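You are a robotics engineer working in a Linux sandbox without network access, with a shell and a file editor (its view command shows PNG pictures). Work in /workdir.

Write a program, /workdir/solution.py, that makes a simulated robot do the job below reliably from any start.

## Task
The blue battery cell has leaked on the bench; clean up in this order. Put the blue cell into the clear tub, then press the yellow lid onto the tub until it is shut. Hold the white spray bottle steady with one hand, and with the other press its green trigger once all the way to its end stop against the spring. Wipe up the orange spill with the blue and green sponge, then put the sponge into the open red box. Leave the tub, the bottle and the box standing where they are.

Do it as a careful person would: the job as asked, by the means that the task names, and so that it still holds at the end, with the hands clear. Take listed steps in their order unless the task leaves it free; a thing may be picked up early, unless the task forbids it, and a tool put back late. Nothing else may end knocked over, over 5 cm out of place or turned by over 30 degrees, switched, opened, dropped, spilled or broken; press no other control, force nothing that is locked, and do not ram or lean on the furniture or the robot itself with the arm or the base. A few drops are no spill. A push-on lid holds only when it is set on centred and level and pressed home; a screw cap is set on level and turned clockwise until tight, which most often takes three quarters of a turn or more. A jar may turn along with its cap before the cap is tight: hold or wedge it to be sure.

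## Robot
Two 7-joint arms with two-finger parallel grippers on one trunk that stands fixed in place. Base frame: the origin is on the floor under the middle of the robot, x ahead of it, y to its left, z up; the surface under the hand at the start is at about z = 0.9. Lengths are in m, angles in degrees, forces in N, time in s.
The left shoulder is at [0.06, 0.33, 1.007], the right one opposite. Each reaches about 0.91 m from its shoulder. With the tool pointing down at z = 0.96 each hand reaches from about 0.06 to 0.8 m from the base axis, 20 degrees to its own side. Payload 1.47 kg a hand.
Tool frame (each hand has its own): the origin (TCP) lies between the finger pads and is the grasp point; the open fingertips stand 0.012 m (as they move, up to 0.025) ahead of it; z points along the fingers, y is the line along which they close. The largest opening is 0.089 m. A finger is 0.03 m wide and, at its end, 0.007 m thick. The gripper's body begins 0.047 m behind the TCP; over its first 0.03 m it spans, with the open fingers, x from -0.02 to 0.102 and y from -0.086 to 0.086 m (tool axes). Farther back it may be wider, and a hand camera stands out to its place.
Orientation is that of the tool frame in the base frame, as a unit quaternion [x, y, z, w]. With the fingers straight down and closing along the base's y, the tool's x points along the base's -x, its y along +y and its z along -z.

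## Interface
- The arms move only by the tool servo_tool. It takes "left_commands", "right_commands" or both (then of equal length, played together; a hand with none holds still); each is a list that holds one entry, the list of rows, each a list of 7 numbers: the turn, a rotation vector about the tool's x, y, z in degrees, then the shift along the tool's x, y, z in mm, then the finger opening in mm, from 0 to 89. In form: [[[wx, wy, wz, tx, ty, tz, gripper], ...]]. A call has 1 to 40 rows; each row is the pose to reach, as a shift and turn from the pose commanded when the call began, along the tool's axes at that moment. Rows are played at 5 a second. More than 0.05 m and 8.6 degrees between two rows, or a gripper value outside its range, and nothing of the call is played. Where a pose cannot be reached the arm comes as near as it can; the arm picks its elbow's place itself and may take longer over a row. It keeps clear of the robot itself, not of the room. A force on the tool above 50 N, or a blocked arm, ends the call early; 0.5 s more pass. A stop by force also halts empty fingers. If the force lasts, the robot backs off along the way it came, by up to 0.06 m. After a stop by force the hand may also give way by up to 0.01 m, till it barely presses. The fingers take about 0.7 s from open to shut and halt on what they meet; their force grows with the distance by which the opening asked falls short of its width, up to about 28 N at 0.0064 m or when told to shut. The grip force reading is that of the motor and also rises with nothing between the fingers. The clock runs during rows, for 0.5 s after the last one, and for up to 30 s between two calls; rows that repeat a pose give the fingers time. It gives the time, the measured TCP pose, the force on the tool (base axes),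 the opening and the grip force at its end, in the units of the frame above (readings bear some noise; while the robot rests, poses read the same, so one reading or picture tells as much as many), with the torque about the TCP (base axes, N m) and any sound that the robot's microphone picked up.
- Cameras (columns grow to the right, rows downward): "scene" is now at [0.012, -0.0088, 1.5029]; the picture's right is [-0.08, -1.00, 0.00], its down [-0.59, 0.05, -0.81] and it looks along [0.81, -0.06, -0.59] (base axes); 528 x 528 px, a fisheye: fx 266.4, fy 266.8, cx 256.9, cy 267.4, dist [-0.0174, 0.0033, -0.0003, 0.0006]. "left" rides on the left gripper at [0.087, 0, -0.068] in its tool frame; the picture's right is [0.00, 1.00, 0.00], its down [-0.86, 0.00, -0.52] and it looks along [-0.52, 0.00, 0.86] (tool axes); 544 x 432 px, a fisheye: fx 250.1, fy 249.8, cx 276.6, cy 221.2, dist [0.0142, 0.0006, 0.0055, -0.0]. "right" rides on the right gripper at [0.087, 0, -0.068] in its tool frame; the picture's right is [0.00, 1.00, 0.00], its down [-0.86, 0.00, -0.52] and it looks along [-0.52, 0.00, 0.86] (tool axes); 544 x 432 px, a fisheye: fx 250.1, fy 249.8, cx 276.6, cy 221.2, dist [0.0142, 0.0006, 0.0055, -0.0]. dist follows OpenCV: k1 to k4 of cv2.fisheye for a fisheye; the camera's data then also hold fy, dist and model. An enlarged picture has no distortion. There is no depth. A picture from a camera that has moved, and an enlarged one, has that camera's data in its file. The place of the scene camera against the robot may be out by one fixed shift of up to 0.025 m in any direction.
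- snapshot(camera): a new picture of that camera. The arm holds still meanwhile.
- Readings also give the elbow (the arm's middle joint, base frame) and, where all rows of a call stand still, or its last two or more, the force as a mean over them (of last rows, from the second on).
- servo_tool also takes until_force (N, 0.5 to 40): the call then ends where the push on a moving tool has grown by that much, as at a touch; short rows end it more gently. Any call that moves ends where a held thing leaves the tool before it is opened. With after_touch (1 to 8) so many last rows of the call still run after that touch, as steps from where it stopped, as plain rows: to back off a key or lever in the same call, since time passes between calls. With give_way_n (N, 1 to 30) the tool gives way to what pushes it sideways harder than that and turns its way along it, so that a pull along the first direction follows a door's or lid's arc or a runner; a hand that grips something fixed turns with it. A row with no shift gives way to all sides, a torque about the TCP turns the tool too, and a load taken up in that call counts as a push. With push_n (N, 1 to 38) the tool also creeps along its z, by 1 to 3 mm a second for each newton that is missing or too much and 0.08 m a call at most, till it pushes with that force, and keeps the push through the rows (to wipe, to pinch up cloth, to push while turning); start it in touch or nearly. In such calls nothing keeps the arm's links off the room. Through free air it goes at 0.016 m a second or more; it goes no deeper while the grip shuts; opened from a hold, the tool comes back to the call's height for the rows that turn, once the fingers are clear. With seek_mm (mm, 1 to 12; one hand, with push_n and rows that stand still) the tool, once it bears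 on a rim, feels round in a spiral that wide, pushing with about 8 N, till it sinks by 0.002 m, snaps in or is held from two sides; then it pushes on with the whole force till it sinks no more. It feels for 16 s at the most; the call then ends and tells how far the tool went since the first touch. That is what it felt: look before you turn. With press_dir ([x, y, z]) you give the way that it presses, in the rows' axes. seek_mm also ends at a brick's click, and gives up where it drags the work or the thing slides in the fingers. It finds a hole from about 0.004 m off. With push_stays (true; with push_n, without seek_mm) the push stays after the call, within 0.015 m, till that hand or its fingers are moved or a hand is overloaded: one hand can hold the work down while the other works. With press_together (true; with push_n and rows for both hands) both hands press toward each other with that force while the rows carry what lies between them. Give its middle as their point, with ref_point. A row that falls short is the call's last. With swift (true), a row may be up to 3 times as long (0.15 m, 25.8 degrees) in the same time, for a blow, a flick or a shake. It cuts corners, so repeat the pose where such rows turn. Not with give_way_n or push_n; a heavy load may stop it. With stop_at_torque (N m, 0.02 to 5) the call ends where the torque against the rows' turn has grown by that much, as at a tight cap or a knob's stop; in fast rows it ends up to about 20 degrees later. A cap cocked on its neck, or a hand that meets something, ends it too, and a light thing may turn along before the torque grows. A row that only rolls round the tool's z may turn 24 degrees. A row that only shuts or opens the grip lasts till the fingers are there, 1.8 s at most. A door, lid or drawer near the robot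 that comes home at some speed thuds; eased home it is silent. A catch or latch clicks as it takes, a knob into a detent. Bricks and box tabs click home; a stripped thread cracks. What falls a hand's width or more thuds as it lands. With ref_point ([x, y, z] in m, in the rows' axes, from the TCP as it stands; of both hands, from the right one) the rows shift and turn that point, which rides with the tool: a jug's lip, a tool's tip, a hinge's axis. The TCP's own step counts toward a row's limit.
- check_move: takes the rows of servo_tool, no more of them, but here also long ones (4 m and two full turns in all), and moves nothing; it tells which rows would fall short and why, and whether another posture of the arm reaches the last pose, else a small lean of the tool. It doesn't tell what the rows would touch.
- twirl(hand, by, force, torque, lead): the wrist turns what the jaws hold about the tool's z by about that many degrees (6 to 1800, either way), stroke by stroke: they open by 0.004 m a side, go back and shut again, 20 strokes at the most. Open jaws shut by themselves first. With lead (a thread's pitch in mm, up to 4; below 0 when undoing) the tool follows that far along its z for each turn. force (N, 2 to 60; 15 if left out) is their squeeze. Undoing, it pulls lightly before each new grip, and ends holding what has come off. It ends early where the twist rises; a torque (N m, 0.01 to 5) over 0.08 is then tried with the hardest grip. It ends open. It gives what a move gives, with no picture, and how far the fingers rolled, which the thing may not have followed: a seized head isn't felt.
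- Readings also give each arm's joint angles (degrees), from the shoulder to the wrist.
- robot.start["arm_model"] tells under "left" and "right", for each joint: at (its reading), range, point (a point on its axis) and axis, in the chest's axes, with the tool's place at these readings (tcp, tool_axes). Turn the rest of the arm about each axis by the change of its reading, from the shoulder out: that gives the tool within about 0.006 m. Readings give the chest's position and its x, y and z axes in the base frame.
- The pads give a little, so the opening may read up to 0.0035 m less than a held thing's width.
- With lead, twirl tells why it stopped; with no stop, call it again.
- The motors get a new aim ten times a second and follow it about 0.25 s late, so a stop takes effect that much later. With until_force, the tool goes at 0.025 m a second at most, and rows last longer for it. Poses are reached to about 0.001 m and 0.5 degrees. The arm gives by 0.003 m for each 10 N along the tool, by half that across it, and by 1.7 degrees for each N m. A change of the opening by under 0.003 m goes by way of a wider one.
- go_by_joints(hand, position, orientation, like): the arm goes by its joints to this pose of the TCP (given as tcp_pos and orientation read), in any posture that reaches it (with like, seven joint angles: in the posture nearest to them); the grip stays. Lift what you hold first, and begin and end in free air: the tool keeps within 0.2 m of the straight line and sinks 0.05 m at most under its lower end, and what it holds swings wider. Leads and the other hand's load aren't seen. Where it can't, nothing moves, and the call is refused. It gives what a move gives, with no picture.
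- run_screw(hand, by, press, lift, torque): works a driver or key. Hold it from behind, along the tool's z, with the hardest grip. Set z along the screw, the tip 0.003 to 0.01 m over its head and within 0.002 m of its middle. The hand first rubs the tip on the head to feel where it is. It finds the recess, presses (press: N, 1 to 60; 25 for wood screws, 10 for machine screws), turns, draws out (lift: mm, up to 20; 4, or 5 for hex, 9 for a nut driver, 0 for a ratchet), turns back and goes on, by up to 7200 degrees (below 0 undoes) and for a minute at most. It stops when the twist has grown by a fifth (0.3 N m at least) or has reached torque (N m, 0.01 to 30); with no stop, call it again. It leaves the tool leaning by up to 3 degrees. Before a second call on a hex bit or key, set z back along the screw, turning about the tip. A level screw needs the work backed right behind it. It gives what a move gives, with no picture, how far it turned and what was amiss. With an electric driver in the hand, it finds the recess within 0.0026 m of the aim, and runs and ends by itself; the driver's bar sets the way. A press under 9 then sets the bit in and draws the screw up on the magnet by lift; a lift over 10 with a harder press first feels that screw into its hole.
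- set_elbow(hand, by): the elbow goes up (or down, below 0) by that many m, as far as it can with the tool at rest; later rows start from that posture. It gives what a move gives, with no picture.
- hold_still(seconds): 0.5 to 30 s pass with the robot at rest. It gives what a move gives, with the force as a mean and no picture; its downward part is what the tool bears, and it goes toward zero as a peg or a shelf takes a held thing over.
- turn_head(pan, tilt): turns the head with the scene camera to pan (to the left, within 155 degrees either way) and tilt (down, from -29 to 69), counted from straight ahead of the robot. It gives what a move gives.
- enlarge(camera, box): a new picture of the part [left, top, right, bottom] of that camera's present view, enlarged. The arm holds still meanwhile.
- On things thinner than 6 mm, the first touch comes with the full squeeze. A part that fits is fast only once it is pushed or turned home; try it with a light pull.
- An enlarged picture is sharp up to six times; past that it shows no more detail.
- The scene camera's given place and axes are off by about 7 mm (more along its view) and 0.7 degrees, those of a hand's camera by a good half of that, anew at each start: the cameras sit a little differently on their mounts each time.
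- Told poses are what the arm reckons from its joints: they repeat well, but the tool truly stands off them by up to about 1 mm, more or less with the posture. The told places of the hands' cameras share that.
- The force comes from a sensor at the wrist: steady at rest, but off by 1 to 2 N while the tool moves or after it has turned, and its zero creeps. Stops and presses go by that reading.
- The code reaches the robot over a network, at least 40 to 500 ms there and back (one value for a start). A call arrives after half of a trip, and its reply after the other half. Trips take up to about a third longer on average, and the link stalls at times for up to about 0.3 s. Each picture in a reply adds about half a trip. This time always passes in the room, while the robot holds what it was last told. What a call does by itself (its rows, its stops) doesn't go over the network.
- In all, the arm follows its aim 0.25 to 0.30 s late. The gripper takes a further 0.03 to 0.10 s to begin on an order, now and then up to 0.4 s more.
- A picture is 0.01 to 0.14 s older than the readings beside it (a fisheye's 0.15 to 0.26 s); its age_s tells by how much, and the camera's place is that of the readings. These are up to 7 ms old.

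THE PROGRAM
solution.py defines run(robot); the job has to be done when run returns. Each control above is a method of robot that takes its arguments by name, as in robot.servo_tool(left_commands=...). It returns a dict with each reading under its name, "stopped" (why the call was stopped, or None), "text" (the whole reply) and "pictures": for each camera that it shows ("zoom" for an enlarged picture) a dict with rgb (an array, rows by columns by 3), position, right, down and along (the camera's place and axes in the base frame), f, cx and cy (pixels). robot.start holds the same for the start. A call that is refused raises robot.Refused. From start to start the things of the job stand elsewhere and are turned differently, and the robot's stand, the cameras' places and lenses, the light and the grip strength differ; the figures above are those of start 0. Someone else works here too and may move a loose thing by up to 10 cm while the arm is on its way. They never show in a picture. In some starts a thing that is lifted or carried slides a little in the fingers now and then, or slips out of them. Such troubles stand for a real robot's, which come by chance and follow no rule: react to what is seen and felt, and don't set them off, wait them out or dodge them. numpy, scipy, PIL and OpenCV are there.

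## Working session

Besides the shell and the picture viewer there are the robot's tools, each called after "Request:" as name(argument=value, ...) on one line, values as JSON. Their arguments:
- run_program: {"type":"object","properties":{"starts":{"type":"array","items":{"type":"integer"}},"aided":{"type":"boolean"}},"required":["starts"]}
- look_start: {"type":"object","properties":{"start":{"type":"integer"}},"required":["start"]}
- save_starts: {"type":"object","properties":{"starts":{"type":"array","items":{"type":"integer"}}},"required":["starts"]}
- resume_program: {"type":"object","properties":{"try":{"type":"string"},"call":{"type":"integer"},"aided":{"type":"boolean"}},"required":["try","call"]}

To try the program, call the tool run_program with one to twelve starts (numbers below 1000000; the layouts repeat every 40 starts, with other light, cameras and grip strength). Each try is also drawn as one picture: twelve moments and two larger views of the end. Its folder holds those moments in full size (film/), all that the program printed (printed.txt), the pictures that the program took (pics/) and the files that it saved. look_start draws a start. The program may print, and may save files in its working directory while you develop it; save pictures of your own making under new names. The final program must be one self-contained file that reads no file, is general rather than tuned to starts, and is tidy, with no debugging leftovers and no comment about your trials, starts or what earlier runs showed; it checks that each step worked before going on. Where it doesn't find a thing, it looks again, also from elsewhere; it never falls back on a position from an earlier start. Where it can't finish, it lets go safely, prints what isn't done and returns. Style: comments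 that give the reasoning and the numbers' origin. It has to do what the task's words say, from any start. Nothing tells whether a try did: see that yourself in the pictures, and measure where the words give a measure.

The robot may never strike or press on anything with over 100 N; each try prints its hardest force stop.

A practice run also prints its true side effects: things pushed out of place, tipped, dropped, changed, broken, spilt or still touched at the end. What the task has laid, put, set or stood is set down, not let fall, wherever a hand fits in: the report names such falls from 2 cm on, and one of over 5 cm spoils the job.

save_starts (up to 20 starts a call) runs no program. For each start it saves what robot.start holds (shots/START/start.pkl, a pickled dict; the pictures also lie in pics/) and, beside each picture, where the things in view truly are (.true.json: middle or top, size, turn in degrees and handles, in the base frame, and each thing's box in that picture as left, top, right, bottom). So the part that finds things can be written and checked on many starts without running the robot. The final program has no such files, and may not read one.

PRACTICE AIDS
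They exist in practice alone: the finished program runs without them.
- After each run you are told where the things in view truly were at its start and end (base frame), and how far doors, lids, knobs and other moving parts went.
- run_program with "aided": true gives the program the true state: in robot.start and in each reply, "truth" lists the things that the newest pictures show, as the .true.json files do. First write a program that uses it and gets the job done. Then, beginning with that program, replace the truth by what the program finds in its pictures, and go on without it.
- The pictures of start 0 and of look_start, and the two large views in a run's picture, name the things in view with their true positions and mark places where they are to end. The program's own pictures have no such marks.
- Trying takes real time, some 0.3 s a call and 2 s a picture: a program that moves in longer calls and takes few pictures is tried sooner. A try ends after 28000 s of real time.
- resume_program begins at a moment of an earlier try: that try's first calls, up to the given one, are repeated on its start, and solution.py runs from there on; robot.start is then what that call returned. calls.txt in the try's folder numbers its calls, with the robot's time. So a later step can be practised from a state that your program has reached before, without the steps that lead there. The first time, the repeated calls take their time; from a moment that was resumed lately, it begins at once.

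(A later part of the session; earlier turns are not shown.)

```bash
cd /workdir && cat src/p00_head.py src/p10_geom.py src/p20_world.py
```

```text
"""Clean up after a leaked battery cell: tub the cell, shut the tub, spray, wipe, bin the sponge."""
import cv2
import numpy as np
from scipy import ndimage
from scipy.optimize import least_squares
from scipy.sparse.csgraph import dijkstra
from scipy.spatial.transform import Rotation


class Trouble(Exception):
    """A step did not go as planned; the message says what was seen or felt."""


# ---------------------------------------------------------------- geometry

UP = np.array([0.0, 0.0, 1.0])
HANDS = ("left", "right")
OTHER = {"left": "right", "right": "left"}


def unit(v):
    v = np.asarray(v, float)
    return v / np.linalg.norm(v, axis=-1, keepdims=True)


def heading(az):
    """Level unit vector at an azimuth in degrees."""
    a = np.radians(az)
    return np.stack([np.cos(a), np.sin(a), 0.0 * a], -1)


def azimuth(v):
    v = np.asarray(v, float)
    return np.degrees(np.arctan2(v[..., 1], v[..., 0]))


def wrap(deg, period=360.0):
    return (deg + period / 2) % period - period / 2


def at_height(p, z):
    return np.array([p[0], p[1], z])


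def turn(axis, deg):
    """Rotation matrices about axis 0, 1 or 2, for one angle or an array of them."""
    a = np.radians(np.asarray(deg, float))
    i, j = (axis + 1) % 3, (axis + 2) % 3
    R = np.zeros(a.shape + (3, 3))
    R[..., axis, axis] = 1
    R[..., i, i] = R[..., j, j] = np.cos(a)
    R[..., j, i] = np.sin(a)
    R[..., i, j] = -np.sin(a)
    return R


def tool(az, tilt=0.0, roll=0.0):
    """Tool axes with the fingers leaning from straight down toward az. At roll 0 they close
    level and the camera hangs on the near, lower side; at roll 180 it rides on top."""
    return turn(2, az) @ turn(1, 180.0 - np.asarray(tilt, float)) @ turn(2, roll)


def apply(R, v):
    return np.einsum("...ij,...j->...i", R, v)


def grid(*axes):
    """Every combination of the given values, as one flat array per axis."""
    return [g.ravel() for g in np.meshgrid(*[np.asarray(a, float) for a in axes], indexing="ij")]


# ---------------------------------------------------------------- the arms

# The fingertips swing on 55 mm links: 12 mm ahead of the TCP when open, 25 mm at most.
def tip_ahead(opening):
    return -0.030 + np.sqrt(0.055 ** 2 - (opening / 2 - 0.009) ** 2)


class Arm:
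    """Kinematics of one arm, taken from the robot's own arm model. Joint angles are in degrees.
    Joints 1, 3, 5 and 7 roll about the stretched arm, joints 2, 4 and 6 bend it."""

    def __init__(self, model, chest):
        points, axes = np.array(model["point"]), unit(model["axis"])
        tcp = np.array(model["tcp"])
        for i, angle in enumerate(model["at"]):      # undo the readings: the arm stands straight up
            R = Rotation.from_rotvec(-angle * axes[i], degrees=True).as_matrix()
            points[i + 1:] = (points[i + 1:] - points[i]) @ R.T + points[i]
            axes[i + 1:] = axes[i + 1:] @ R.T
            tcp = R @ (tcp - points[i]) + points[i]
        self.shoulder = points[0] + chest
        self.sign = np.sign(axes.sum(1))
        self.upper, self.fore = points[3] - points[0], points[5] - points[3]
        self.wrist = tcp - points[5]
        self.low, self.high = np.array(model["range"]).T

    def frames(self, q):
        """Places and axes of the upper arm, the forearm, the wrist and the tool."""
        q = np.asarray(q, float) * self.sign
        R3 = turn(2, q[..., 0]) @ turn(1, q[..., 1]) @ turn(2, q[..., 2])
        elbow = self.shoulder + R3 @ self.upper
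        R4 = R3 @ turn(1, q[..., 3])
        wrist = elbow + R4 @ self.fore
        R6 = R4 @ turn(2, q[..., 4]) @ turn(1, q[..., 5])
        return [(self.shoulder + 0 * elbow, R3), (elbow, R4), (wrist, R6),
                (wrist + R6 @ self.wrist, R6 @ turn(2, q[..., 6] + 180))]

    def pose(self, q):
        return self.frames(q)[3]

    def solve(self, p, R, q7, bend, flip):
        """Joint angles (NaN where there are none) for TCP poses. Joint 7 fixes the elbow's
        place; bend and flip (+1 or -1) pick the branch at the wrist and at the shoulder."""
        R6 = R @ turn(2, -self.sign[6] * q7 - 180)
        reach = p - R6 @ self.wrist - self.shoulder
        a, b = np.linalg.norm(self.upper), np.linalg.norm(self.fore)
        straight = np.arctan2(self.upper[0], self.upper[2]) - np.arctan2(self.fore[0], self.fore[2])
        with np.errstate(invalid="ignore"):
            q4 = np.degrees(straight + np.arccos(((reach ** 2).sum(-1) - a * a - b * b) / (2 * a * b)))
            v4 = turn(1, -q4) @ self.upper + self.fore
            v6 = apply(np.swapaxes(R6, -1, -2), reach)
            q6 = np.degrees(bend * np.arccos(v4[..., 2] / np.hypot(v6[..., 0], v6[..., 2]))
                            - np.arctan2(v6[..., 0], v6[..., 2]))
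        q5 = azimuth(v4) - azimuth(apply(turn(1, q6), v6))
        R3 = R6 @ turn(1, -q6) @ turn(2, -q5) @ turn(1, -q4)
        q1 = np.degrees(np.arctan2(flip * R3[..., 1, 2], flip * R3[..., 0, 2]))
        q2 = flip * np.degrees(np.arccos(np.clip(R3[..., 2, 2], -1, 1)))
        q3 = np.degrees(np.arctan2(flip * R3[..., 2, 1], -flip * R3[..., 2, 0]))
        q = np.stack([q1, q2, q3, q4, q5, q6, self.sign[6] * q7 + 0 * q1], -1) * self.sign
        return wrap(q - 90.0 * (np.arange(7) == 3)) + 90.0 * (np.arange(7) == 3)

    def spare_reach(self, p, R):
        """How much farther the wrist could go, with joint 7 turned to the best, before the arm is nearly straight."""
        line = p - self.wrist[2] * R[..., 2] - self.shoulder
        along = (line * R[..., 2]).sum(-1)
        beside = np.linalg.norm(np.cross(line, R[..., 2]), axis=-1) - abs(self.wrist[0])
        return np.linalg.norm(self.upper) + np.linalg.norm(self.fore) - 0.007 - np.hypot(along, beside)

    def slack(self, q):
        """Degrees left to the nearest joint end; -1 where there is no solution."""
        return np.nan_to_num(np.minimum(q - self.low, self.high - q).min(-1), nan=-1.0)

    def follow(self, q, p, R):
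        """The postures that least joint motion takes from q to the nearby poses p, R, as the
        servo does, and the miss in m (a radian counts as 0.3 m)."""
        q = np.array(q, float)
        for step in range(7):
            f = self.frames(q)
            miss = np.concatenate([p - f[3][0], 0.3 * Rotation.from_matrix(
                R @ np.swapaxes(f[3][1], -1, -2)).as_rotvec()], -1)
            if step == 6 or np.abs(miss).max() < 2e-4:
                return q, np.linalg.norm(miss, axis=-1)
            axes = np.stack([UP + 0 * f[0][0], turn(2, q[..., 0] * self.sign[0])[..., 1], f[0][1][..., 2],
                             f[1][1][..., 1], f[1][1][..., 2], f[2][1][..., 1], f[2][1][..., 2]], -2)
            axes = axes * self.sign[:, None]
            arms = f[3][0][..., None, :] - np.stack([f[i][0] for i in (0, 0, 0, 1, 2, 2, 3)], -2)
            J = np.concatenate([np.cross(axes, arms), 0.3 * axes], -1)
            gram = np.swapaxes(J, -1, -2) @ J + 2e-5 * np.eye(6)
            q += np.clip(np.degrees((J @ np.linalg.solve(gram, miss[..., None]))[..., 0]), -20, 20)

# ---------------------------------------------------------------- room for the arms

def hand_spheres(opening):
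    """Spheres (x, y, z, radius) that cover the hand, in tool axes, the finger plates first. The
    body and the camera get 5 mm to spare, the fingers none, since they come close to things."""
    tip, y = tip_ahead(opening), opening / 2
    plates = [(0.0115, y + 0.0035, tip - 0.0035, 0.0035), (0.0105, y + 0.0045, tip - 0.018, 0.005),
              (0.0105, y + 0.0045, tip - 0.033, 0.005)]
    links = [(0.010, y + 0.010, tip - 0.048, 0.008), (0.006, y + 0.019, tip - 0.064, 0.011)]
    sides = [(0, 0.044 + y / 2, -0.080, 0.016), (0, 0.030, -0.070, 0.027), (0, 0.021, -0.103, 0.038)]
    middle = [(0, 0, -0.070, 0.027), (0, 0, -0.140, 0.049), (0, 0, -0.185, 0.052),
              (0.092, 0, -0.079, 0.026), (0.062, 0, -0.106, 0.016)]
    return np.array([(a * x, b * y, z, r) for x, y, z, r in plates + links for a in (1, -1) for b in (1, -1)]
                    + [(x, b * y, z, r) for x, y, z, r in sides for b in (1, -1)] + middle)


# Spheres round the upper arm, the forearm and the wrist, fitted to their outlines plus 1 cm.
LINK_SPHERES = [np.array([(0, 0, 0.10, 0.11), (0, 0, 0.20, 0.07)]),
                np.array([(0, 0, 0, 0.095), (-0.04, 0, 0.06, 0.095), (-0.0775, 0, 0.13, 0.07),
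                          (-0.0775, 0, 0.20, 0.06), (-0.0775, 0, 0.27, 0.07)]),
                np.array([(0, 0, 0, 0.072), (-0.076, 0, -0.003, 0.068)])]
NO_LOAD = np.zeros((0, 4))


def placed(spheres, p, R):
    """Spheres given in a frame, as (..., n, 4) in the base frame."""
    centres = p[..., None, :] + spheres[:, :3] @ np.swapaxes(R, -1, -2)
    return np.concatenate([centres, np.broadcast_to(spheres[:, 3:], centres.shape[:-1] + (1,))], -1)


def gap(a, b):
    """Least distance between two sets of spheres."""
    p, q = a[..., :3], b[..., :3]
    square = (p * p).sum(-1)[..., :, None] + (q * q).sum(-1)[..., None, :] - 2 * p @ np.swapaxes(q, -1, -2)
    return (np.sqrt(np.abs(square)) - a[..., :, None, 3] - b[..., None, :, 3]).min((-1, -2))


class Solid:
    """A block with rounded upright edges (so also a cylinder); with a wall it is a tube."""

    def __init__(self, centre, axes, half, corner=0.0, wall=0.0):
        self.centre, self.axes, self.half = np.asarray(centre, float), axes, np.asarray(half, float)
        self.corner, self.wall = corner, wall

    def distance(self, P):
        q = np.abs((P - self.centre) @ self.axes) - self.half
        x, y, z = q[..., 0] + self.corner, q[..., 1] + self.corner, q[..., 2]
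        side = np.hypot(np.maximum(x, 0), np.maximum(y, 0)) + np.minimum(np.maximum(x, y), 0) - self.corner
        if self.wall:
            side = np.abs(side + self.wall / 2) - self.wall / 2
        return np.hypot(np.maximum(side, 0), np.maximum(z, 0)) + np.minimum(np.maximum(side, z), 0)

    def moved(self, p, R=np.eye(3)):
        return Solid(p + R @ self.centre, R @ self.axes, self.half, self.corner, self.wall)

    def outline(self):
        """Points round the lower and the upper face."""
        way = heading(np.arange(7.5, 360, 15) if self.corner else np.arange(45, 360, 90))
        rim = np.sign(way) * (self.half - self.corner) + self.corner * way
        return self.centre + np.vstack([rim - self.half[2] * UP, rim + self.half[2] * UP]) @ self.axes.T


def block(x, y, z, corner=0.0, wall=0.0):
    """A solid from its extents; a single number stands for that much to either side."""
    low, high = np.array([(-e, e) if np.isscalar(e) else e for e in (x, y, z)]).T
    return Solid((low + high) / 2, np.eye(3), (high - low) / 2, corner, wall)


def drum(radius, z, wall=0.0):
    return block(radius, radius, z, radius, wall)


class Planner:
    """Finds postures and ways that keep clear of the named obstacles and of the robot itself."""

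    def __init__(self, rig):
        self.rig = rig
        self.obstacles = {}
        self.random = np.random.default_rng(0)
        # The head's pole, the unseen room behind, the plate that carries the arms, and their feet.
        self.trunk = [drum(0.045, (0, 1.6)), block((-2, -0.32), 2, (0, 3)), block(0.16, 0.45, (0, 0.76))]
        self.trunk += [drum(0.07, (-1, 0.05)).moved(arm.shoulder) for arm in rig.arms.values()]

    def room(self, spheres, skip=(), more=()):
        """Least distance from the spheres to the obstacles."""
        solids = [s for name, group in self.obstacles.items() if name not in skip for s in group]
        sets = spheres.reshape(-1, *spheres.shape[-2:])
        middle = sets[..., :3].mean(1)
        size = (np.linalg.norm(sets[..., :3] - middle[:, None], axis=-1) + sets[..., 3]).max(1)
        room = np.ones(len(sets))
        for solid in solids + list(more):
            d = solid.distance(middle) - size      # beyond 5 cm this bound will do
            near = d < np.minimum(room, 0.05)
            d[near] = (solid.distance(sets[near, :, :3]) - sets[near, :, 3]).min(1)
            room = np.minimum(room, d)
        return room.reshape(spheres.shape[:-2])

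    def body(self, hand, q, opening, load=NO_LOAD):
        """Spheres of the three links and of the hand with its load."""
        frames = self.rig.arms[hand].frames(q)
        return ([placed(s, *f) for s, f in zip(LINK_SPHERES, frames)]
                + [placed(np.vstack([hand_spheres(opening), load]), *frames[3])])

    def standing(self, hand):
        """Spheres of an arm as it stands now."""
        return np.concatenate(self.body(hand, self.rig.joints(hand), self.rig.opening[hand]))

    def hand_room(self, p, R, opening, load=NO_LOAD, skip=(), other=None):
        """Room round a hand; skip names what its fingers and its load may touch."""
        own = hand_spheres(opening)
        near, rest = placed(np.vstack([own[:12], load]), p, R), placed(own[12:], p, R)
        d = np.minimum(self.room(near, skip, self.trunk), self.room(rest, (), self.trunk))
        return d if other is None else np.minimum(d, gap(np.concatenate([near, rest], -2), other))

    def arm_room(self, hand, q, other):
        upper, fore, wrist, fist = self.body(hand, q, 0.089)
        fist = fist[..., -11:, :]
        links = np.concatenate([fore, wrist], -2)
        d = np.minimum(self.room(upper[..., 1:, :], (), self.trunk[:1]), self.room(links, (), self.trunk))
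        if other is not None:
            d = np.minimum(d, gap(np.concatenate([upper, links], -2), other))
        # The spheres are generous, so the arm may come 15 mm into its own.
        folded = np.minimum(gap(np.concatenate([wrist, fist], -2), upper), gap(fist, fore[..., :4, :]))
        return np.minimum(d, folded + 0.015)

    def postures(self, hand, p, R):
        """All postures, 12 degrees of joint 7 apart, for each of the poses: pose index, angles."""
        q7, bend, flip = grid(np.arange(-162, 163, 12), (-1, 1), (-1, 1))
        arm = self.rig.arms[hand]
        q = arm.solve(p[:, None], R[:, None], q7, bend, flip)
        index, branch = np.nonzero(arm.slack(q) > 6)
        return index, q[index, branch]

    def strain(self, hand, q, room):
        """How awkward a posture is: little room, a joint near its end, a straight or low elbow."""
        arm = self.rig.arms[hand]
        return (np.maximum(0, 1 - room / 0.04) ** 2 + np.maximum(0, 1 - arm.slack(q) / 30) ** 2
                + np.maximum(0, 1 - (q[..., 3] - 23) / 25) ** 2
                + 2 * np.maximum(0, 1.15 - arm.frames(q)[1][0][..., 2]))

    def reach(self, hand, poses, opening, cost=0.0, load=NO_LOAD, skip=(), other="standing", keep=1, tries=250):
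        """Picks among candidates, each a short run of straight moves. poses lists the run's
        (places, axes), the hardest to reach first. Gives (cost, candidate, postures along the
        run) for the best few."""
        arm = self.rig.arms[hand]
        other = self.standing(OTHER[hand]) if isinstance(other, str) else other
        count = max(max(np.size(p) // 3, np.size(R) // 9) for p, R in poses)
        poses = [(np.broadcast_to(p, (count, 3)), np.broadcast_to(R, (count, 3, 3))) for p, R in poses]
        cost = np.broadcast_to(cost, count).astype(float)
        alive, room = np.nonzero(np.isfinite(cost))[0], np.ones(count)
        for p, R in poses:
            alive = alive[arm.spare_reach(p[alive], R[alive]) > -0.005]
            room[alive] = np.minimum(room[alive], self.hand_room(p[alive], R[alive], opening, load, skip, other))
            alive = alive[room[alive] > 0]
        cost += np.maximum(0, 1 - room / 0.02) ** 2
        alive = alive[np.argsort(cost[alive], kind="stable")]
        found = []
        for chunk in np.split(alive, range(tries, len(alive), tries)):
            if len(chunk) and (len(found) < keep or cost[chunk[0]] < found[keep - 1][0] - 0.6):
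                found += self._runs(hand, [(p[chunk], R[chunk]) for p, R in poses], cost[chunk], chunk, other, keep)
                found.sort(key=lambda f: f[0])
        return found[:keep]

    def _runs(self, hand, poses, cost, names, other, keep):
        arm = self.rig.arms[hand]
        index, q = self.postures(hand, *poses[0])
        if not len(q):
            return []
        room = self.arm_room(hand, q, other)
        travel = np.linalg.norm(q - self.rig.joints(hand), axis=-1) / 500
        rank = np.where(room > 0, cost[index] + travel + self.strain(hand, q, room), np.inf)
        best = np.argsort(rank)[:400 + 4 * keep]
        best = best[np.isfinite(rank[best])]
        index, q, travel = index[best], q[best], travel[best]
        worst, run = self.strain(hand, q, room[best]), [q]
        for (p0, R0), (p1, R1) in zip(poses, poses[1:]):
            if not len(q):
                return []
            steps = int(np.linalg.norm(p1 - p0, axis=-1).max() / 0.06) + 1
            swing = Rotation.from_matrix(np.swapaxes(R0[index], -1, -2) @ R1[index]).as_rotvec()
            for s in np.arange(1, steps + 1) / steps:
                before = q
                q, miss = arm.follow(q, (p0 + s * (p1 - p0))[index], R0[index] @ Rotation.from_rotvec(s * swing).as_matrix())
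                room = self.arm_room(hand, q, other)
                fine = (miss < 5e-4) & (room > 0) & (arm.slack(q) > 4) & (np.abs(q - before).max(-1) < 45)
                worst = np.where(fine, np.maximum(worst, self.strain(hand, q, room)), np.inf)
            run.append(q)
        total, found = cost[index] + travel + worst, {}
        for i in np.argsort(total):
            if np.isfinite(total[i]) and len(found) < keep:
                found.setdefault(index[i], (total[i], names[index[i]], [q[i] for q in run]))
        return list(found.values())

    def way(self, hand, goal, load=NO_LOAD, start=None):
        """Postures between which the joints can go straight to the goal: the shortest way through
        random postures, each leg checked only when it is wanted."""
        arm, opening = self.rig.arms[hand], self.rig.opening[hand]
        start = self.rig.joints(hand) if start is None else start
        other = self.standing(OTHER[hand])

        def room(q):
            return np.minimum(self.hand_room(*arm.pose(q), opening, load, (), other), self.arm_room(hand, q, other))

        def passable(a, b):
            q = np.linspace(nodes[a], nodes[b], int(np.abs(nodes[a] - nodes[b]).max() / 2.5) + 3)
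            p = arm.pose(q)[0]
            line = p[-1] - p[0] + 1e-9
            off = p - p[0] - np.clip((p - p[0]) @ line / (line @ line), 0, 1)[:, None] * line
            # go_by_joints wants the tool within 0.2 m of the line and 0.05 m under its lower end at most.
            if np.linalg.norm(off, axis=1).max() > 0.15 or p[:, 2].min() < min(p[0, 2], p[-1, 2]) - 0.035:
                return False
            wanted = np.minimum(ends[0] + 0.1 * np.linalg.norm(p - tips[0], axis=1),
                                ends[1] + 0.1 * np.linalg.norm(p - tips[1], axis=1)) - 0.003
            return bool(np.all(room(q) > np.minimum(wanted, margin)))

        nodes, margin = np.array([start, goal]), 0.02
        ends, tips = room(nodes), arm.pose(nodes)[0]
        if passable(0, 1):
            return [goal]
        for spread, margin in ((15, 0.02), (35, 0.015), (60, 0.008)):
            # Raised and drawn-back copies of both ends are the likeliest stops; the rest is random.
            p, R = arm.pose(nodes[:2])
            shifts = [0.06 * UP, 0.14 * UP, 0.25 * UP, -0.07 * R[:, :, 2], 0.1 * (UP - R[:, :, 2])]
            eased = np.vstack([arm.follow(nodes[:2], p + shift, R)[0] for shift in shifts])
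            pairs = eased[self.random.integers(len(eased), size=(2, 400))]
            share = self.random.random((400, 1))
            extra = np.vstack([eased, share * pairs[0] + (1 - share) * pairs[1] + self.random.normal(0, spread, (400, 7))])
            extra = extra[(arm.slack(extra) > 5) & (room(extra) > margin)]
            nodes = np.vstack([nodes[:2], extra[:130]])
            length = np.linalg.norm((nodes[:, None] - nodes) * [1, 1, 1, 1, 0.6, 0.6, 0.4], axis=-1) + 25
            checked = set()
            for _ in range(350):
                total, before = dijkstra(length, indices=0, return_predecessors=True)
                if not np.isfinite(total[1]):
                    break
                chain = [1]
                while chain[0] != 0:
                    chain.insert(0, before[chain[0]])
                for a, b in zip(chain, chain[1:]):
                    if (a, b) not in checked and not passable(a, b):
                        length[a, b] = length[b, a] = 0      # no edge
                        break
                    checked.add((a, b))
                else:
                    return list(nodes[chain[1:]])
        raise Trouble(f"no clear way for the {hand} arm")
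```

```bash
cd /workdir && cat src/p30_rig.py src/p40_things.py src/p45_bench.py src/p60_job.py
```

```text
# ---------------------------------------------------------------- driving the robot

class Rig:
    """The robot's controls, in base-frame poses, with the latest readings."""

    def __init__(self, robot):
        self.robot, self.state = robot, robot.start
        chest = np.array(robot.start["chest position"])
        self.arms = {h: Arm(robot.start["arm_model"][h], chest) for h in HANDS}
        self.opening = {h: min(0.089, robot.start[h + "_grip_width"]) for h in HANDS}
        self.aim = {h: self.pose(h) for h in HANDS}      # rows count from the commanded pose

    def call(self, name, **arguments):
        try:
            reply = getattr(self.robot, name)(**arguments)
        except self.robot.Refused as refusal:
            raise Trouble(f"{name} was refused: {refusal}") from None
        if "left_tcp_pos" in reply:
            self.state = reply
        return reply

    def pose(self, hand):
        return (np.array(self.state[hand + "_tcp_pos"]),
                Rotation.from_quat(self.state[hand + "_orientation"]).as_matrix())

    def joints(self, hand):
        return np.array(self.state[hand + "_joint angles"])

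    def force(self, hand):
        return np.array(self.state[hand + "_force"])

    def width(self, hand):
        return self.state[hand + "_grip_width"]

    def rows(self, hand, poses, **options):
        """Plays up to 40 poses (place, axes, opening); tells why the call was stopped, if it was."""
        p0, R0 = self.aim[hand]
        rows = [[*Rotation.from_matrix(R0.T @ R).as_rotvec(degrees=True).tolist(),
                 *(1000 * R0.T @ (p - p0)).tolist(), float(np.clip(1000 * g, 0, 89))] for p, R, g in poses]
        stopped = self.call("servo_tool", **{hand + "_commands": [rows]}, **options)["stopped"]
        self.opening[hand] = poses[-1][2]
        # After a stop, a push or a row that fell short the robot counts from where the hand is.
        strayed = np.linalg.norm(self.pose(hand)[0] - poses[-1][0]) > 0.004 + 4e-4 * np.linalg.norm(self.force(hand))
        self.aim[hand] = self.pose(hand) if stopped or strayed or "push_n" in options else poses[-1][:2]
        return stopped

    def glide(self, hand, *stops, opening=None, speed=0.15, rest=0, **options):
        """Straight moves through places or (place, axes), at five rows a second."""
        p0, R0 = self.aim[hand]
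        opening = self.opening[hand] if opening is None else opening
        poses = []
        for stop in stops:
            p1, R1 = stop if isinstance(stop, tuple) else (stop, R0)
            swing = Rotation.from_matrix(R0.T @ R1).as_rotvec()
            n = int(max(np.linalg.norm(p1 - p0) * 5 / speed, np.degrees(np.linalg.norm(swing)) / 7)) + 1
            poses += [(p0 + s * (p1 - p0), R0 @ Rotation.from_rotvec(s * swing).as_matrix(), opening)
                      for s in np.arange(1, n + 1) / n]
            p0, R0 = p1, R1
        poses += [(p0, R0, opening)] * rest
        for first in range(0, len(poses), 40):
            stopped = self.rows(hand, poses[first:first + 40], **options)
            if stopped:
                return stopped
        return None

    def move(self, hand, *stops, **options):
        """A glide that is expected to meet nothing."""
        stopped = self.glide(hand, *stops, **options)
        if stopped:
            raise Trouble(stopped)

    def fingers(self, hand, opening):
        """Sets the opening and waits for the fingers; gives the width that they came to."""
        self.rows(hand, [(*self.aim[hand], opening)])
        return self.width(hand)

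    def swing(self, hand, q):
        """Goes to a posture by the joints."""
        p, R = self.arms[hand].pose(q)
        stopped = self.call("go_by_joints", hand=hand, position=p.tolist(),
                            orientation=Rotation.from_matrix(R).as_quat().tolist(), like=q.tolist())["stopped"]
        self.aim[hand] = self.pose(hand)
        if stopped:
            raise Trouble(stopped)

# ---------------------------------------------------------------- the things

BENCH = 0.9                 # height of the bench top, as given with the task
LID_RADIUS, LID_HEIGHT = 0.053, 0.0095
TUB_RADIUS, TUB_HEIGHT = 0.049, 0.082
SHUT_HEIGHT = 0.086         # the lid's top when it is home
FLOOR = 0.003               # thickness of the tub's and the box's floor
BOX_HINGE = np.array([0.0, 0.053, 0.062]), turn(0, 75)      # its lid stands open by 105 degrees

# Coloured parts of each thing in its own axes, measured on the things. The cell and the sponge,
# which may come to lie another way up, count from their middle, the others from their foot.
# The bottle counts from under its neck, with x toward the trigger.
PARTS = {
    "cell": [("blue", drum(0.009, 0.0325))],
    "tub": [("clear", drum(TUB_RADIUS, (0, TUB_HEIGHT), wall=0.003))],
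    "lid": [("yellow", drum(LID_RADIUS, (0, LID_HEIGHT)))],
    "sponge": [("blue", block(0.045, 0.030, (-0.016, 0.007))), ("green", block(0.045, 0.030, (0.007, 0.016)))],
    "box": [("red", block(0.075, 0.050, (0, 0.060), wall=0.003)),
            ("red", block(0.077, (0, 0.104), (-0.004, 0)).moved(*BOX_HINGE)),
            ("metal", block(0.040, (0.050, 0.100), (-0.030, -0.004)).moved(*BOX_HINGE))],
    "bottle": [("label", block(0.051, 0.029, (0, 0.115), 0.024)), ("white", block(0.041, 0.026, (0.115, 0.145), 0.022)),
               ("white", block(0.027, 0.020, (0.145, 0.170), 0.019)), ("white", drum(0.014, (0.170, 0.208))),
               ("green", drum(0.016, (0.208, 0.227))), ("white", drum(0.0105, (0.227, 0.240))),
               ("white", block((-0.041, 0.046), 0.012, (0.240, 0.271))), ("white", block((-0.041, -0.02), 0.012, (0.228, 0.240))),
               ("green", block((0.046, 0.060), 0.008, (0.251, 0.268))), ("green", block((0.037, 0.046), 0.007, (0.197, 0.240)))],
}


def balls(xs, ys, zs, radius):
    return np.column_stack([*grid(xs, ys, zs), np.full(len(xs) * len(ys) * len(zs), radius)])


def ring(radius, z=0.0, count=72):
    return radius * heading(np.arange(count) * 360 / count) + z * UP


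# Spheres that fill what is carried. A squeezed sponge spreads at its ends, so its corners get 2 mm more.
FILLING = {
    "cell": balls([0], [0], np.linspace(-0.024, 0.024, 4), 0.0095),
    "lid": np.column_stack([np.vstack([ring(0.048, 0.005, 24), ring(0.025, 0.005, 8)]), np.full(32, 0.005)]),
    "sponge": np.vstack([balls([-0.029, 0, 0.029], [-0.014, 0.014], [0], 0.016),
                         balls([-0.041, 0.041], [-0.026, 0, 0.026], [-0.011, 0.011], 0.006)]),
}


class Thing:
    """A thing of the job at a place, with its axes."""

    def __init__(self, name, p, R):
        self.name, self.p, self.R = name, np.asarray(p, float), R

    def parts(self):
        return [(colour, solid.moved(self.p, self.R)) for colour, solid in PARTS[self.name]]

    def solids(self):
        return [solid for _, solid in self.parts()]

    def middle(self):
        return self.p + {"bottle": 0.22, "tub": TUB_HEIGHT, "box": 0.06}.get(self.name, 0.0) * UP

    def turned(self, yaw):
        """The thing's axes after turns about the vertical."""
        return turn(2, yaw) @ self.R


class Bench:
    """The bench top: a rectangle with its middle, its axes and its half sides."""

    def __init__(self, middle, yaw, half):
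        self.p, self.R, self.half = at_height(middle, BENCH), turn(2, yaw), np.asarray(half, float)

    def inside(self, P):
        """How far points lie within the nearest edge."""
        return (self.half - np.abs((P - self.p) @ self.R)[..., :2]).min(-1)

    def edge_spots(self, inset):
        """Spots along all edges, that far inside, and the azimuth that leads inward from each."""
        spots, inward = [], []
        for axis, side in ((0, -1), (0, 1), (1, -1), (1, 1)):
            out, length = side * self.R[:, axis], self.half[1 - axis] - 0.08
            for t in np.arange(-length, length, 0.04):
                spots.append(self.p + (self.half[axis] - inset) * out + t * self.R[:, 1 - axis])
                inward.append(azimuth(-out))
        return np.array(spots), np.array(inward)

    def solids(self):
        """The top, 4 cm thick, and the frame and drawers under it, which stand 2 cm back."""
        x, y = self.half
        return [solid.moved(self.p, self.R) for solid in (block(x, y, (-0.04, 0)), block(x - 0.02, y, (-BENCH, -0.04)))]

# ---------------------------------------------------------------- looking, going, picking, putting

CAMERA = np.array([0.087, 0.0, -0.068])     # a hand's camera in its tool axes
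OPEN = 0.089


class Job:
    """What the robot knows of the bench, and the moves that all steps share."""

    def __init__(self, robot):
        self.rig = Rig(robot)
        self.plan = Planner(self.rig)
        self.eyes = Eyes(self.rig)
        self.things, self.bench, self.spill = {}, None, None
        self.held = dict.fromkeys(HANDS)      # per hand: the thing, in tool axes
        self.rest = {}
        # Till the bench has been seen, the hands stay over anything as tall as the bottle.
        self.plan.obstacles["bench"] = [block((0.2, 2), 2, (0, BENCH + 0.3))]

    def note(self, thing):
        self.things[thing.name] = thing
        self.plan.obstacles[thing.name] = thing.solids()

    def load(self, hand):
        held = self.held[hand]
        return NO_LOAD if held is None else placed(FILLING[held.name], held.p, held.R)

    def holder(self, name):
        return next((hand for hand in HANDS if self.held[hand] and self.held[hand].name == name), None)

    def check_hold(self, hand):
        """The cell and the lid keep the fingers apart; the sponge shows in the grip force."""
        name, width = self.held[hand].name, self.rig.width(hand)
        low, high = {"cell": (0.012, 0.024), "lid": (0.004, 0.013), "sponge": (0.030, 0.065)}[name]
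        if not low < width < high:
            raise Trouble(f"the {name} is not in the fingers, which stand {1000 * width:.0f} mm apart")

    def go(self, hand, q):
        for posture in self.plan.way(hand, q, self.load(hand)):
            self.rig.swing(hand, posture)

    def park(self, hand):
        """Draws an arm back to its own side, out of the other's way and the head's view."""
        if hand not in self.rest:
            side = 1 if hand == "left" else -1
            x, y, az = grid((0.16, 0.22, 0.28), (0.38, 0.44, 0.50), (-30, 0, 30, 60))
            places = np.column_stack([x, side * y, 0 * x + BENCH + 0.42])
            found = self.plan.reach(hand, [(places, tool(side * az))], OPEN, 3 * (x - y), other=None)
            self.rest[hand] = first(found, f"place to park the {hand} arm")[2][0]
        if np.abs(self.rig.joints(hand) - self.rest[hand]).max() > 10:
            self.go(hand, self.rest[hand])

    def parked(self, hand):
        """Spheres of an arm at its parking place."""
        return np.concatenate(self.plan.body(hand, self.rest[hand], OPEN))

    def alone(self, hand, poses, opening, cost=0.0, **options):
        """Plans for one arm as if the other were parked."""
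        return self.plan.reach(hand, poses, opening, cost, other=self.parked(OTHER[hand]), **options)

    def nearer(self, p):
        return min(HANDS, key=lambda hand: np.linalg.norm(p - self.rig.arms[hand].shoulder))

    def face(self, hand, target, distance=0.22, skip=(), unlike=()):
        """Sets a hand's camera over a point, as steeply as it can, and gives the picture. The point
        lies 20 degrees off the tool's z, or 5 past a load; the fingers begin at 45. unlike lists
        tool axes from which the new ones should differ."""
        az, lean, roll = grid(np.arange(0, 360, 30), (1, 20, 35, 50), np.arange(0, 360, 30))
        sight = tool(az, lean, roll)
        R = sight @ turn(1, 5 if self.held[hand] else 20)
        line = target - np.linspace(0.03, distance, 8)[:, None] * sight[:, None, :, 2]
        hidden = self.plan.room(np.concatenate([line, np.full(line.shape[:2] + (1,), 0.015)], -1), ("bench", *skip)) < 0
        cost = lean / 40 + 3.0 * hidden
        for before in unlike:
            cost = cost + 1.5 * np.maximum(0, R[:, :, 0] @ before[:, 0] + 0.5)
        self.park(OTHER[hand])
        found = self.plan.reach(hand, [(line[:, -1] - R @ CAMERA, R)], self.rig.opening[hand], cost, self.load(hand))
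        self.go(hand, first(found, f"viewpoint for the {hand} hand")[2][0])
        return self.eyes.view(hand)

    def lookout(self):
        """Raises both hands over the near part of the bench; gives their pictures and the head's."""
        for hand in HANDS:
            p = self.rig.pose(hand)[0]
            if p[2] < BENCH + 0.38 and self.bench is None:
                self.rig.move(hand, at_height(p, BENCH + 0.39))
        for hand in sorted(HANDS, key=lambda h: -abs(self.rig.pose(h)[0][1])):
            side = 1 if hand == "left" else -1
            x, az = grid((0.36, 0.30), (0, -15, 15))
            places = np.column_stack([x, 0 * x + side * 0.3, 0 * x + BENCH + 0.44])
            found = self.plan.reach(hand, [(places, tool(az))], self.rig.opening[hand], np.abs(az) / 30 - 5 * x, self.load(hand))
            self.go(hand, first(found, f"lookout for the {hand} hand")[2][0])
        return [self.eyes.view(hand) for hand in HANDS]

    def spot(self, name, views):
        """Finds a thing in these pictures and notes it; tells how far it is from where it was."""
        thing = locate(name, views, self)
        if thing is None:
            raise Trouble(f"the {name} is not where it was")
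        shift = np.linalg.norm(thing.p - self.things[name].p)
        self.note(thing)
        return shift

    def inspect(self, name, hand=None, distance=0.22):
        """Looks at a thing from close by, and again if it has been moved out of the picture's middle."""
        for _ in range(3):
            target = self.things[name].middle()
            view = self.face(hand or self.nearer(target), target, distance, (name,))
            if self.spot(name, [view]) < 0.04:
                break
        return view

    def approach(self, hand, name, runs, opening, skip):
        """runs(thing) offers runs of poses at a thing, and their costs. Goes to the last pose of
        the best. Someone may have moved the thing meanwhile, so it is looked at once more from
        there; gives the run as that look corrects it."""
        self.park(OTHER[hand])
        for _ in range(4):
            before = self.things[name]
            poses, cost = runs(before)
            found = self.plan.reach(hand, poses, opening, cost, self.load(hand), skip)
            _, i, postures = first(found, f"way for the {hand} hand to the {name}")
            self.go(hand, postures[-1])
            shift = self.spot(name, [self.eyes.view(hand)])
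            if shift < 0.02 and np.trace(before.R.T @ self.things[name].R) > 2.95:      # 13 degrees
                return [(p[i], R[i]) for p, R in runs(self.things[name])[0]]
        raise Trouble(f"the {name} does not stay put")

    def take(self, hand, name, squeeze):
        """Shuts the fingers on a thing and notes how it lies in the hand."""
        thing, (p, R) = self.things[name], self.rig.pose(hand)
        self.rig.fingers(hand, squeeze)
        self.held[hand] = Thing(name, R.T @ (thing.p - p), R.T @ thing.R)
        del self.plan.obstacles[name]

    def let_go(self, hand, opening):
        """Opens the fingers and notes the thing where they leave it."""
        held, (p, R) = self.held[hand], self.rig.pose(hand)
        self.rig.fingers(hand, opening)
        self.held[hand] = None
        self.note(Thing(held.name, p + R @ held.p, R @ held.R))

    def lower(self, hand, p, force=2.0, beyond=0.006):
        """Goes straight down to where the hand or its load should touch; tells whether it did."""
        self.rig.move(hand, p + 0.015 * UP, speed=0.06, rest=1)
        return bool(self.rig.glide(hand, p - beyond * UP, speed=0.012, until_force=force))


def first(found, what):
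    if not found:
        raise Trouble(f"there is no {what}")
    return found[0]


def holding(held, p, R):
    """Tool poses that bring a held thing, given in tool axes, to the poses p, R."""
    R = R @ held.R.T
    return p - R @ held.p, R
```

```bash
cd /workdir && cat src/p70_carry.py src/p72_lid.py
```

```text
# ---------------------------------------------------------------- carrying the cell and the sponge

# Openings to approach, to hold and to let go. The sponge is soft: 38 mm holds it without a deep waist.
OPENINGS = {"cell": (0.060, 0.0, 0.028), "sponge": (0.086, 0.038, 0.063)}
HOME = {"cell": "tub", "sponge": "box"}


def standing(cell):
    return abs(cell.R[2, 2]) > 0.7


def grips(thing):
    """Costs and tool poses, in the thing's axes, that take it across its width from above. Leaning
    fingers reach a far tub. A sponge taken by one end can be hung into a far box."""
    upright = thing.name == "cell" and standing(thing)
    along = heading(azimuth(thing.R[:, 2] if thing.name == "cell" and not upright else thing.R[:, 0]))
    kinds = [(0, 0, 0), (20, 180, 0), (35, 180, 0), (50, 180, 0)]
    if thing.name == "sponge":
        kinds += [(20, 0, 0.03), (35, 0, 0.03), (35, 180, 0.03), (55, 180, 0.03)]
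    for lean, roll, back in kinds:
        R = tool(azimuth(along), lean, roll)
        # The pads' middle is 12 mm ahead of the TCP and 12 mm from the tips, which are 30 mm wide.
        lowest = BENCH + (0.003 if thing.name == "cell" else 0.009) - 0.012 * R[2, 2] + 0.015 * abs(R[2, 0])
        pads = at_height(thing.p - back * along, thing.p[2] + 0.014 if upright else max(lowest, thing.p[2]))
        yield lean / 60 + 20 * back, (thing.R.T @ (pads - 0.012 * R[:, 2] - thing.p), thing.R.T @ R)


def grasp_runs(thing, grip):
    """The grasp, and the pose 7 cm back from it, halfway between upward and along the fingers."""
    if thing.name == "cell" and standing(thing):
        side, askew = np.arange(0, 360, 15), 0
    else:
        side, askew = grid((0, 180), (0, -10, 10, -20, 20))      # the fingers straighten a thing that lies askew
    axes = thing.turned(side + askew)
    p, R = thing.p + axes @ grip[0], axes @ grip[1]
    return [(p, R), (p + 0.07 * unit(UP - R[..., 2]), R)], np.abs(askew) / 10


def on_floor(held, R, shift, gap):
    """TCP places, from the foot of the tub or box, that leave the held thing that gap over its floor."""
    filling = placed(FILLING[held.name], 0 * shift, R @ held.R)
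    return shift - R @ held.p + (FLOOR + gap - (filling[..., 2] - filling[..., 3]).min(-1))[:, None] * UP


def cell_spots(held):
    """The cell standing or lying in the tub: tool places and axes, gaps and costs."""
    yaw, pitch, x, gap = grid(np.arange(0, 360, 15), (0, 90, 180, 270), (0, -0.012, 0.012, -0.024, 0.024), (0, 0.008))
    R = turn(2, yaw) @ turn(1, pitch) @ turn(2, 90 - azimuth(held.R[1])) @ held.R.T
    cost = np.where(R[:, 2, 2] < -0.3, np.abs(x) / 0.04 + gap / 0.008, np.inf)
    return on_floor(held, R, x[:, None] * heading(yaw), gap), R, gap, cost


def sponge_spots(job, hand, held):
    """The same for the sponge, in the box's axes. Room is short between the walls, the open lid
    and the end of the arm's reach, so random poses are bred for low height and wide margins."""
    box, arm, random = job.things["box"], job.rig.arms[hand], job.plan.random
    load = placed(FILLING["sponge"], held.p, held.R)
    # Azimuth, tilt and roll of the tool, place of the sponge, gap under it.
    low, high = np.array([(-180, 180), (0, 80), (-360, 360), (-0.045, 0.045), (-0.025, 0.025), (0, 0.016)]).T
    genes = random.uniform(low, high, (12000, 6))
    flat = turn(2, random.choice((0, 180), 600)) @ turn(1, random.normal(0, 3, 600)) @ face_down(held) @ held.R.T
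    genes[:600, :3] = Rotation.from_matrix(flat).as_euler("ZYZ", degrees=True) * (1, -1, 1) + (0, 180, 0)
    genes[:600, 3:5] *= 0.2
    for step in (0.08, 0.05, 0.03, 0.015, 0.0):
        R = tool(*genes[:, :3].T)
        p = on_floor(held, R, genes[:, 3:6] * (1, 1, 0), genes[:, 5])
        world = box.p + p @ box.R.T, box.R @ R
        margin = arm.spare_reach(*world)
        for rise in (0, 0.04):
            some = margin > -0.02
            margin[some] = np.minimum(margin[some], job.plan.hand_room(world[0][some] + rise * UP, world[1][some], OPENINGS["sponge"][2], load, ("bench", "sponge")))
        cost = 80 * (p + R @ held.p)[:, 2] + 50 * genes[:, 5] + 500 * np.maximum(0, 0.010 - margin)
        best = np.argsort(cost)[:200]
        children = genes[random.choice(best, 1500)] + step * np.minimum(high - low, 200) * random.normal(size=(1500, 6))
        result = p[best], R[best], genes[best, 5], np.where(margin[best] > 0.003, cost[best] - 1.5, np.inf)
        genes = np.vstack([genes[best], np.clip(children, low - (90, 0, 90, 0, 0, 0), high + (90, 0, 90, 0, 0, 0))])
    return result


def face_down(held):
    """The sponge's axes when it lies flat under the fingers, whichever face is up."""
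    return turn(0, 0 if held.R[2, 2] < 0 else 180)


def stow_runs(job, hand, held):
    """For a place of the tub or box: the poses that set the held thing in, and those over its rim."""
    p, R, gap, cost = cell_spots(held) if held.name == "cell" else sponge_spots(job, hand, held)

    def runs(home):
        low, axes = home.p + p @ home.R.T, home.R @ R
        return [(low, axes), (low + (home.middle()[2] - BENCH + 0.012 - gap)[:, None] * UP, axes)], cost
    return runs


def in_hand(name, grip):
    return Thing(name, -grip[1].T @ grip[0], grip[1].T)


def grasp_cost(job, hand, thing, grip):
    poses, cost = grasp_runs(thing, grip)
    found = job.alone(hand, poses, OPENINGS[thing.name][0], cost, skip=(thing.name, "bench"))
    return found[0][0] if found else np.inf


def stow_cost(job, hand, held):
    poses, cost = stow_runs(job, hand, held)(job.things[HOME[held.name]])
    load = placed(FILLING[held.name], held.p, held.R)
    found = job.alone(hand, poses, OPENINGS[held.name][2], cost, load=load, skip=(held.name, "bench"))
    return found[0][0] if found else np.inf


def choose_grip(job, name, errand=lambda hand, held: 0.0):
    """The hand and grip that take a thing best and also serve for its errand and for stowing it.
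    One that cannot stow it comes last: the thing then has to be set down and taken anew."""
    options = []
    for hand in HANDS:
        for cost, grip in grips(job.things[name]):
            cost += grasp_cost(job, hand, job.things[name], grip)
            if np.isfinite(cost):
                held = in_hand(name, grip)
                options.append((cost + errand(hand, held) + min(stow_cost(job, hand, held), 12.0), hand, grip))
    options = sorted((o for o in options if np.isfinite(o[0])), key=lambda o: o[0])
    return first(options, f"way to take the {name}")[1:]


def pick(job, name, hand, grip):
    wide, squeeze, _ = OPENINGS[name]
    job.rig.fingers(hand, wide)
    (p, R), (over, _) = job.approach(hand, name, lambda thing: grasp_runs(thing, grip), wide, (name, "bench"))
    job.rig.move(hand, (over, R), p + 0.7 * (over - p))
    job.rig.move(hand, p, until_force=6)
    job.take(hand, name, squeeze)
    job.rig.move(hand, over, speed=0.1)
    job.check_hold(hand)


def set_down_for_regrip(job, hand):
    """Sets the held thing on a free spot of the bench, turned so that a grip which can stow it fits."""
    held = job.held[hand]
    name, level = held.name, job.things[held.name]
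    takers = sorted(((cost + stow_cost(job, h, in_hand(name, grip)), h, grip) for h in HANDS for cost, grip in grips(level)),
                    key=lambda o: o[0])
    _, taker, grip = first([o for o in takers if np.isfinite(o[0])], f"way into the {HOME[name]}")
    x, y, yaw = grid(np.arange(0.2, 0.7, 0.05), np.arange(-0.5, 0.51, 0.05), np.arange(0, 360, 45))
    places, axes = np.column_stack([x, y, 0 * x + level.p[2]]), level.turned(yaw)
    room = job.plan.room(np.column_stack([places, 0 * x])[:, None], ("bench",))
    cost = np.where((room > 0.08) & (job.bench.inside(places) > 0.08), np.hypot(x - 0.45, y) * 5 + 0.1 / room, np.inf)
    p, R = holding(held, places, axes)
    job.park(OTHER[hand])
    for _, i, postures in job.plan.reach(hand, [(p, R), (p + 0.06 * UP, R)], OPENINGS[name][2], cost, job.load(hand), ("bench",), keep=40):
        if grasp_cost(job, taker, Thing(name, places[i], axes[i]), grip) < 2.0:
            job.go(hand, postures[-1])
            job.lower(hand, p[i], beyond=0.012)
            job.let_go(hand, OPENINGS[name][0])
            job.rig.move(hand, p[i] + 0.06 * UP)
            return
    raise Trouble(f"there is no free spot to set the {name} down")


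def is_home(job, name):
    """Whether the thing, as last seen, lies within the walls of its tub or box."""
    home = job.things[HOME[name]]
    x, y, z = home.R.T @ (job.things[name].p - home.p)
    return z < 0.062 and (np.hypot(x, y) < 0.042 if name == "cell" else abs(x) < 0.06 and abs(y) < 0.04)


def stow(job, name):
    """Brings the cell into the tub or the sponge into the box, from the bench or from a hand."""
    home, release = HOME[name], OPENINGS[name][2]
    for _ in range(3):
        if not job.holder(name):
            if is_home(job, name):
                return
            pick(job, name, *choose_grip(job, name))
        hand = job.holder(name)
        if np.isfinite(stow_cost(job, hand, job.held[hand])):
            break
        set_down_for_regrip(job, hand)
    else:
        raise Trouble(f"no grip brings the {name} into the {home}")
    (p, R), (over, _) = job.approach(hand, home, stow_runs(job, hand, job.held[hand]), release, ("bench",))
    job.check_hold(hand)
    job.rig.move(hand, (over, R))
    job.lower(hand, p, beyond=0.008)
    job.let_go(hand, release)
    job.rig.move(hand, over, speed=0.08)
    view = job.inspect(home, hand)
    job.spot(name, [view])
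    if not is_home(job, name):
        raise Trouble(f"the {name} is not in the {home}")


def tub_the_cell(job):
    job.inspect("tub")
    stow(job, "cell")


def box_the_sponge(job):
    if not job.holder("sponge"):
        job.inspect("box")
    stow(job, "sponge")

# ---------------------------------------------------------------- the lid

# The lid is wider than the fingers open. So it is slid till it juts out over the bench's edge,
# with its middle 15 mm inside, and is pinched there, the tips 12 mm deep.
INSET, PINCH = 0.015, LID_RADIUS - 0.012 + tip_ahead(LID_HEIGHT)


def pinch_run(lid, az, roll):
    """Level fingers, one under and one over the lid: the pinch, and the pose 4 cm before it."""
    R = tool(az, 88, roll)
    p = lid + LID_HEIGHT / 2 * UP - PINCH * heading(az)
    return [(p, R), (p - 0.04 * R[..., 2], R)]


def pinched(roll):
    """The lid in the axes of the tool that pinches it."""
    R = tool(0, 90, roll).T
    return Thing("lid", R @ np.array([PINCH, 0, -LID_HEIGHT / 2]), R)


def cover_runs(tub, held):
    """The lid over the tub, its far side 10 degrees down, so that the skirt hooks over the far rim
    while the lower finger still keeps the near side up."""
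    az = np.arange(0, 360, 10)
    p, R = holding(held, tub.p + (TUB_HEIGHT + 0.002) * UP + BEYOND * heading(az), turn(2, az) @ turn(1, 10))
    return [(p, R), (p + 0.04 * UP, R)], 0.0


BEYOND = 0.005


def slide_runs(lid, goal):
    """The fingers, 70 mm apart, stand behind the lid like the sides of a V and so keep it centred."""
    way = unit(goal - lid)
    R = tool(azimuth(way), 0, np.array([0, 180]))
    behind = (0.014 + np.sqrt(LID_RADIUS ** 2 - 0.035 ** 2)) * way
    low = (0.0025 + tip_ahead(0.07)) * UP
    start, end = lid - behind + low - 0.014 * way, goal - behind + low
    return [(end + 0 * R[:, 0], R), (start + 0 * R[:, 0], R), (start + 0.07 * UP + 0 * R[:, 0], R)], 0.0


def choose_edge(job):
    """The hand, the spot at the bench's edge and the pinch there, for which all of the way works."""
    lid, tub = job.things["lid"].p, job.things["tub"]
    spots, inward = job.bench.edge_spots(INSET)
    index, slant, roll = grid(range(len(spots)), np.arange(-60, 61, 15), (90, -90))
    index = index.astype(int)
    way = np.linspace(lid, spots, 12).swapaxes(0, 1)
    free = job.plan.room(np.concatenate([way[:, :, None] + ring(LID_RADIUS, 0.008, 12), np.full(way.shape[:2] + (12, 1), 0.008)], -1),
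                         ("bench", "lid")).min(-1) > 0
    cost = np.where(free[index], 4 * np.linalg.norm(spots[index] - lid, axis=-1) + np.abs(slant) / 100, np.inf)
    options = []
    for hand in HANDS:
        for side in (90, -90):
            held = pinched(side)
            cover = job.alone(hand, cover_runs(tub, held)[0], 0.015, load=placed(FILLING["lid"], held.p, held.R), skip=("tub", "lid"))
            run = pinch_run(spots[index], inward[index] + slant, side)
            for total, i, _ in cover and job.alone(hand, run, 0.03, np.where(roll == side, cost, np.inf), skip=("bench", "lid"), keep=12):
                slide = job.alone(hand, slide_runs(lid, spots[index[i]])[0], 0.07, skip=("bench", "lid"))
                if slide:
                    options.append((total + cover[0][0] + slide[0][0], hand, spots[index[i]], inward[index[i]] + slant[i], side))
    return first(sorted(options, key=lambda o: o[0]), "way to pinch the lid")[1:]


def slide_lid(job, hand, goal):
    job.rig.fingers(hand, 0.07)
    (end, R), (start, _), (over, _) = job.approach(hand, "lid", lambda lid: slide_runs(lid.p, goal), 0.07, ("bench", "lid"))
    job.rig.move(hand, (over, R), start + 0.02 * UP)
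    job.rig.move(hand, start, until_force=5)
    job.rig.move(hand, end, speed=0.06, rest=1)
    back = end + 0.012 * unit(start - end)
    job.rig.move(hand, back, back + 0.08 * UP)
    job.note(Thing("lid", goal, np.eye(3)))


def pinch_lid(job, hand, az, roll):
    job.inspect("lid", hand)
    job.rig.fingers(hand, 0.03)
    run = pinch_run(job.things["lid"].p, az, roll)
    job.go(hand, first(job.plan.reach(hand, run, 0.03, skip=("bench", "lid")), "way to pinch the lid")[2][-1])
    job.eyes.view(hand)
    (p, R), _ = run
    job.rig.move(hand, (p, R), until_force=5)
    job.take(hand, "lid", 0.0)
    job.held[hand] = pinched(roll)
    job.rig.move(hand, p + 0.04 * UP, speed=0.08)
    job.check_hold(hand)
    job.eyes.view(hand)


def cover_tub(job, hand):
    (p, R), (over, _) = job.approach(hand, "tub", lambda tub: cover_runs(tub, job.held[hand]), 0.015, ("tub",))
    job.check_hold(hand)
    job.eyes.view("scene")
    job.rig.move(hand, (over, R))
    if not job.lower(hand, p):
        job.rig.move(hand, over)
        raise Trouble("the lid met no rim")
    p = job.rig.pose(hand)[0] - (BEYOND + PULL) * heading(azimuth(R[:, 2]))
    job.rig.move(hand, p, speed=0.01)
    job.eyes.view(hand)
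    job.rig.aim[hand] = (p + 0.002 * UP, R)
    job.let_go(hand, 0.015)
    job.rig.move(hand, p - 0.022 * R[:, 2], speed=0.015)
    job.rig.move(hand, p - 0.04 * R[:, 2], p - 0.04 * R[:, 2] + 0.05 * UP)


PULL = 0.0


def press_runs(lid):
    """Shut fingers on the lid's middle; where they lean, it is their lower corner that presses."""
    az, lean, roll = grid(np.arange(0, 360, 20), (0, 20, 35, 50), (0, 180))
    R = tool(az, lean, roll)
    corner = -0.015 * np.sign(R[:, 2, 0].round(6))[:, None] * R[:, :, 0]
    p = at_height(lid.p, BENCH + SHUT_HEIGHT) - tip_ahead(0.0) * R[:, :, 2] - corner
    return [(p, R), (p + 0.06 * UP, R)], lean / 30


def press_lid(job, hand):
    job.rig.fingers(hand, 0.0)
    (p, R), (over, _) = job.approach(hand, "lid", press_runs, 0.0, ("lid", "tub"))
    job.rig.move(hand, (over, R))
    job.lower(hand, p + 0.004 * UP, beyond=0.01)
    job.rig.glide(hand, p - 0.012 * UP, speed=0.005, until_force=20)
    heard = "snap" in job.rig.state["text"]
    job.rig.move(hand, p + 0.01 * UP, speed=0.05)
    job.lower(hand, p)
    job.rig.move(hand, over)
    if not heard:
        raise Trouble("the lid did not snap")


def shut_the_tub(job):
    hand, spot, az, roll = choose_edge(job)
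    axes = []
    for _ in range(3):
        job.face(hand, job.things["lid"].p, 0.2, ("lid",), axes)
        axes.append(job.rig.pose(hand)[1])
    job.inspect("tub", hand)
    job.face(hand, job.things["tub"].middle(), 0.2, ("tub",), [job.rig.pose(hand)[1]])
    slide_lid(job, hand, spot)
    pinch_lid(job, hand, az, roll)
    cover_tub(job, hand)
    job.inspect("lid", hand)
    press_lid(job, hand)
    job.inspect("lid", hand)
```

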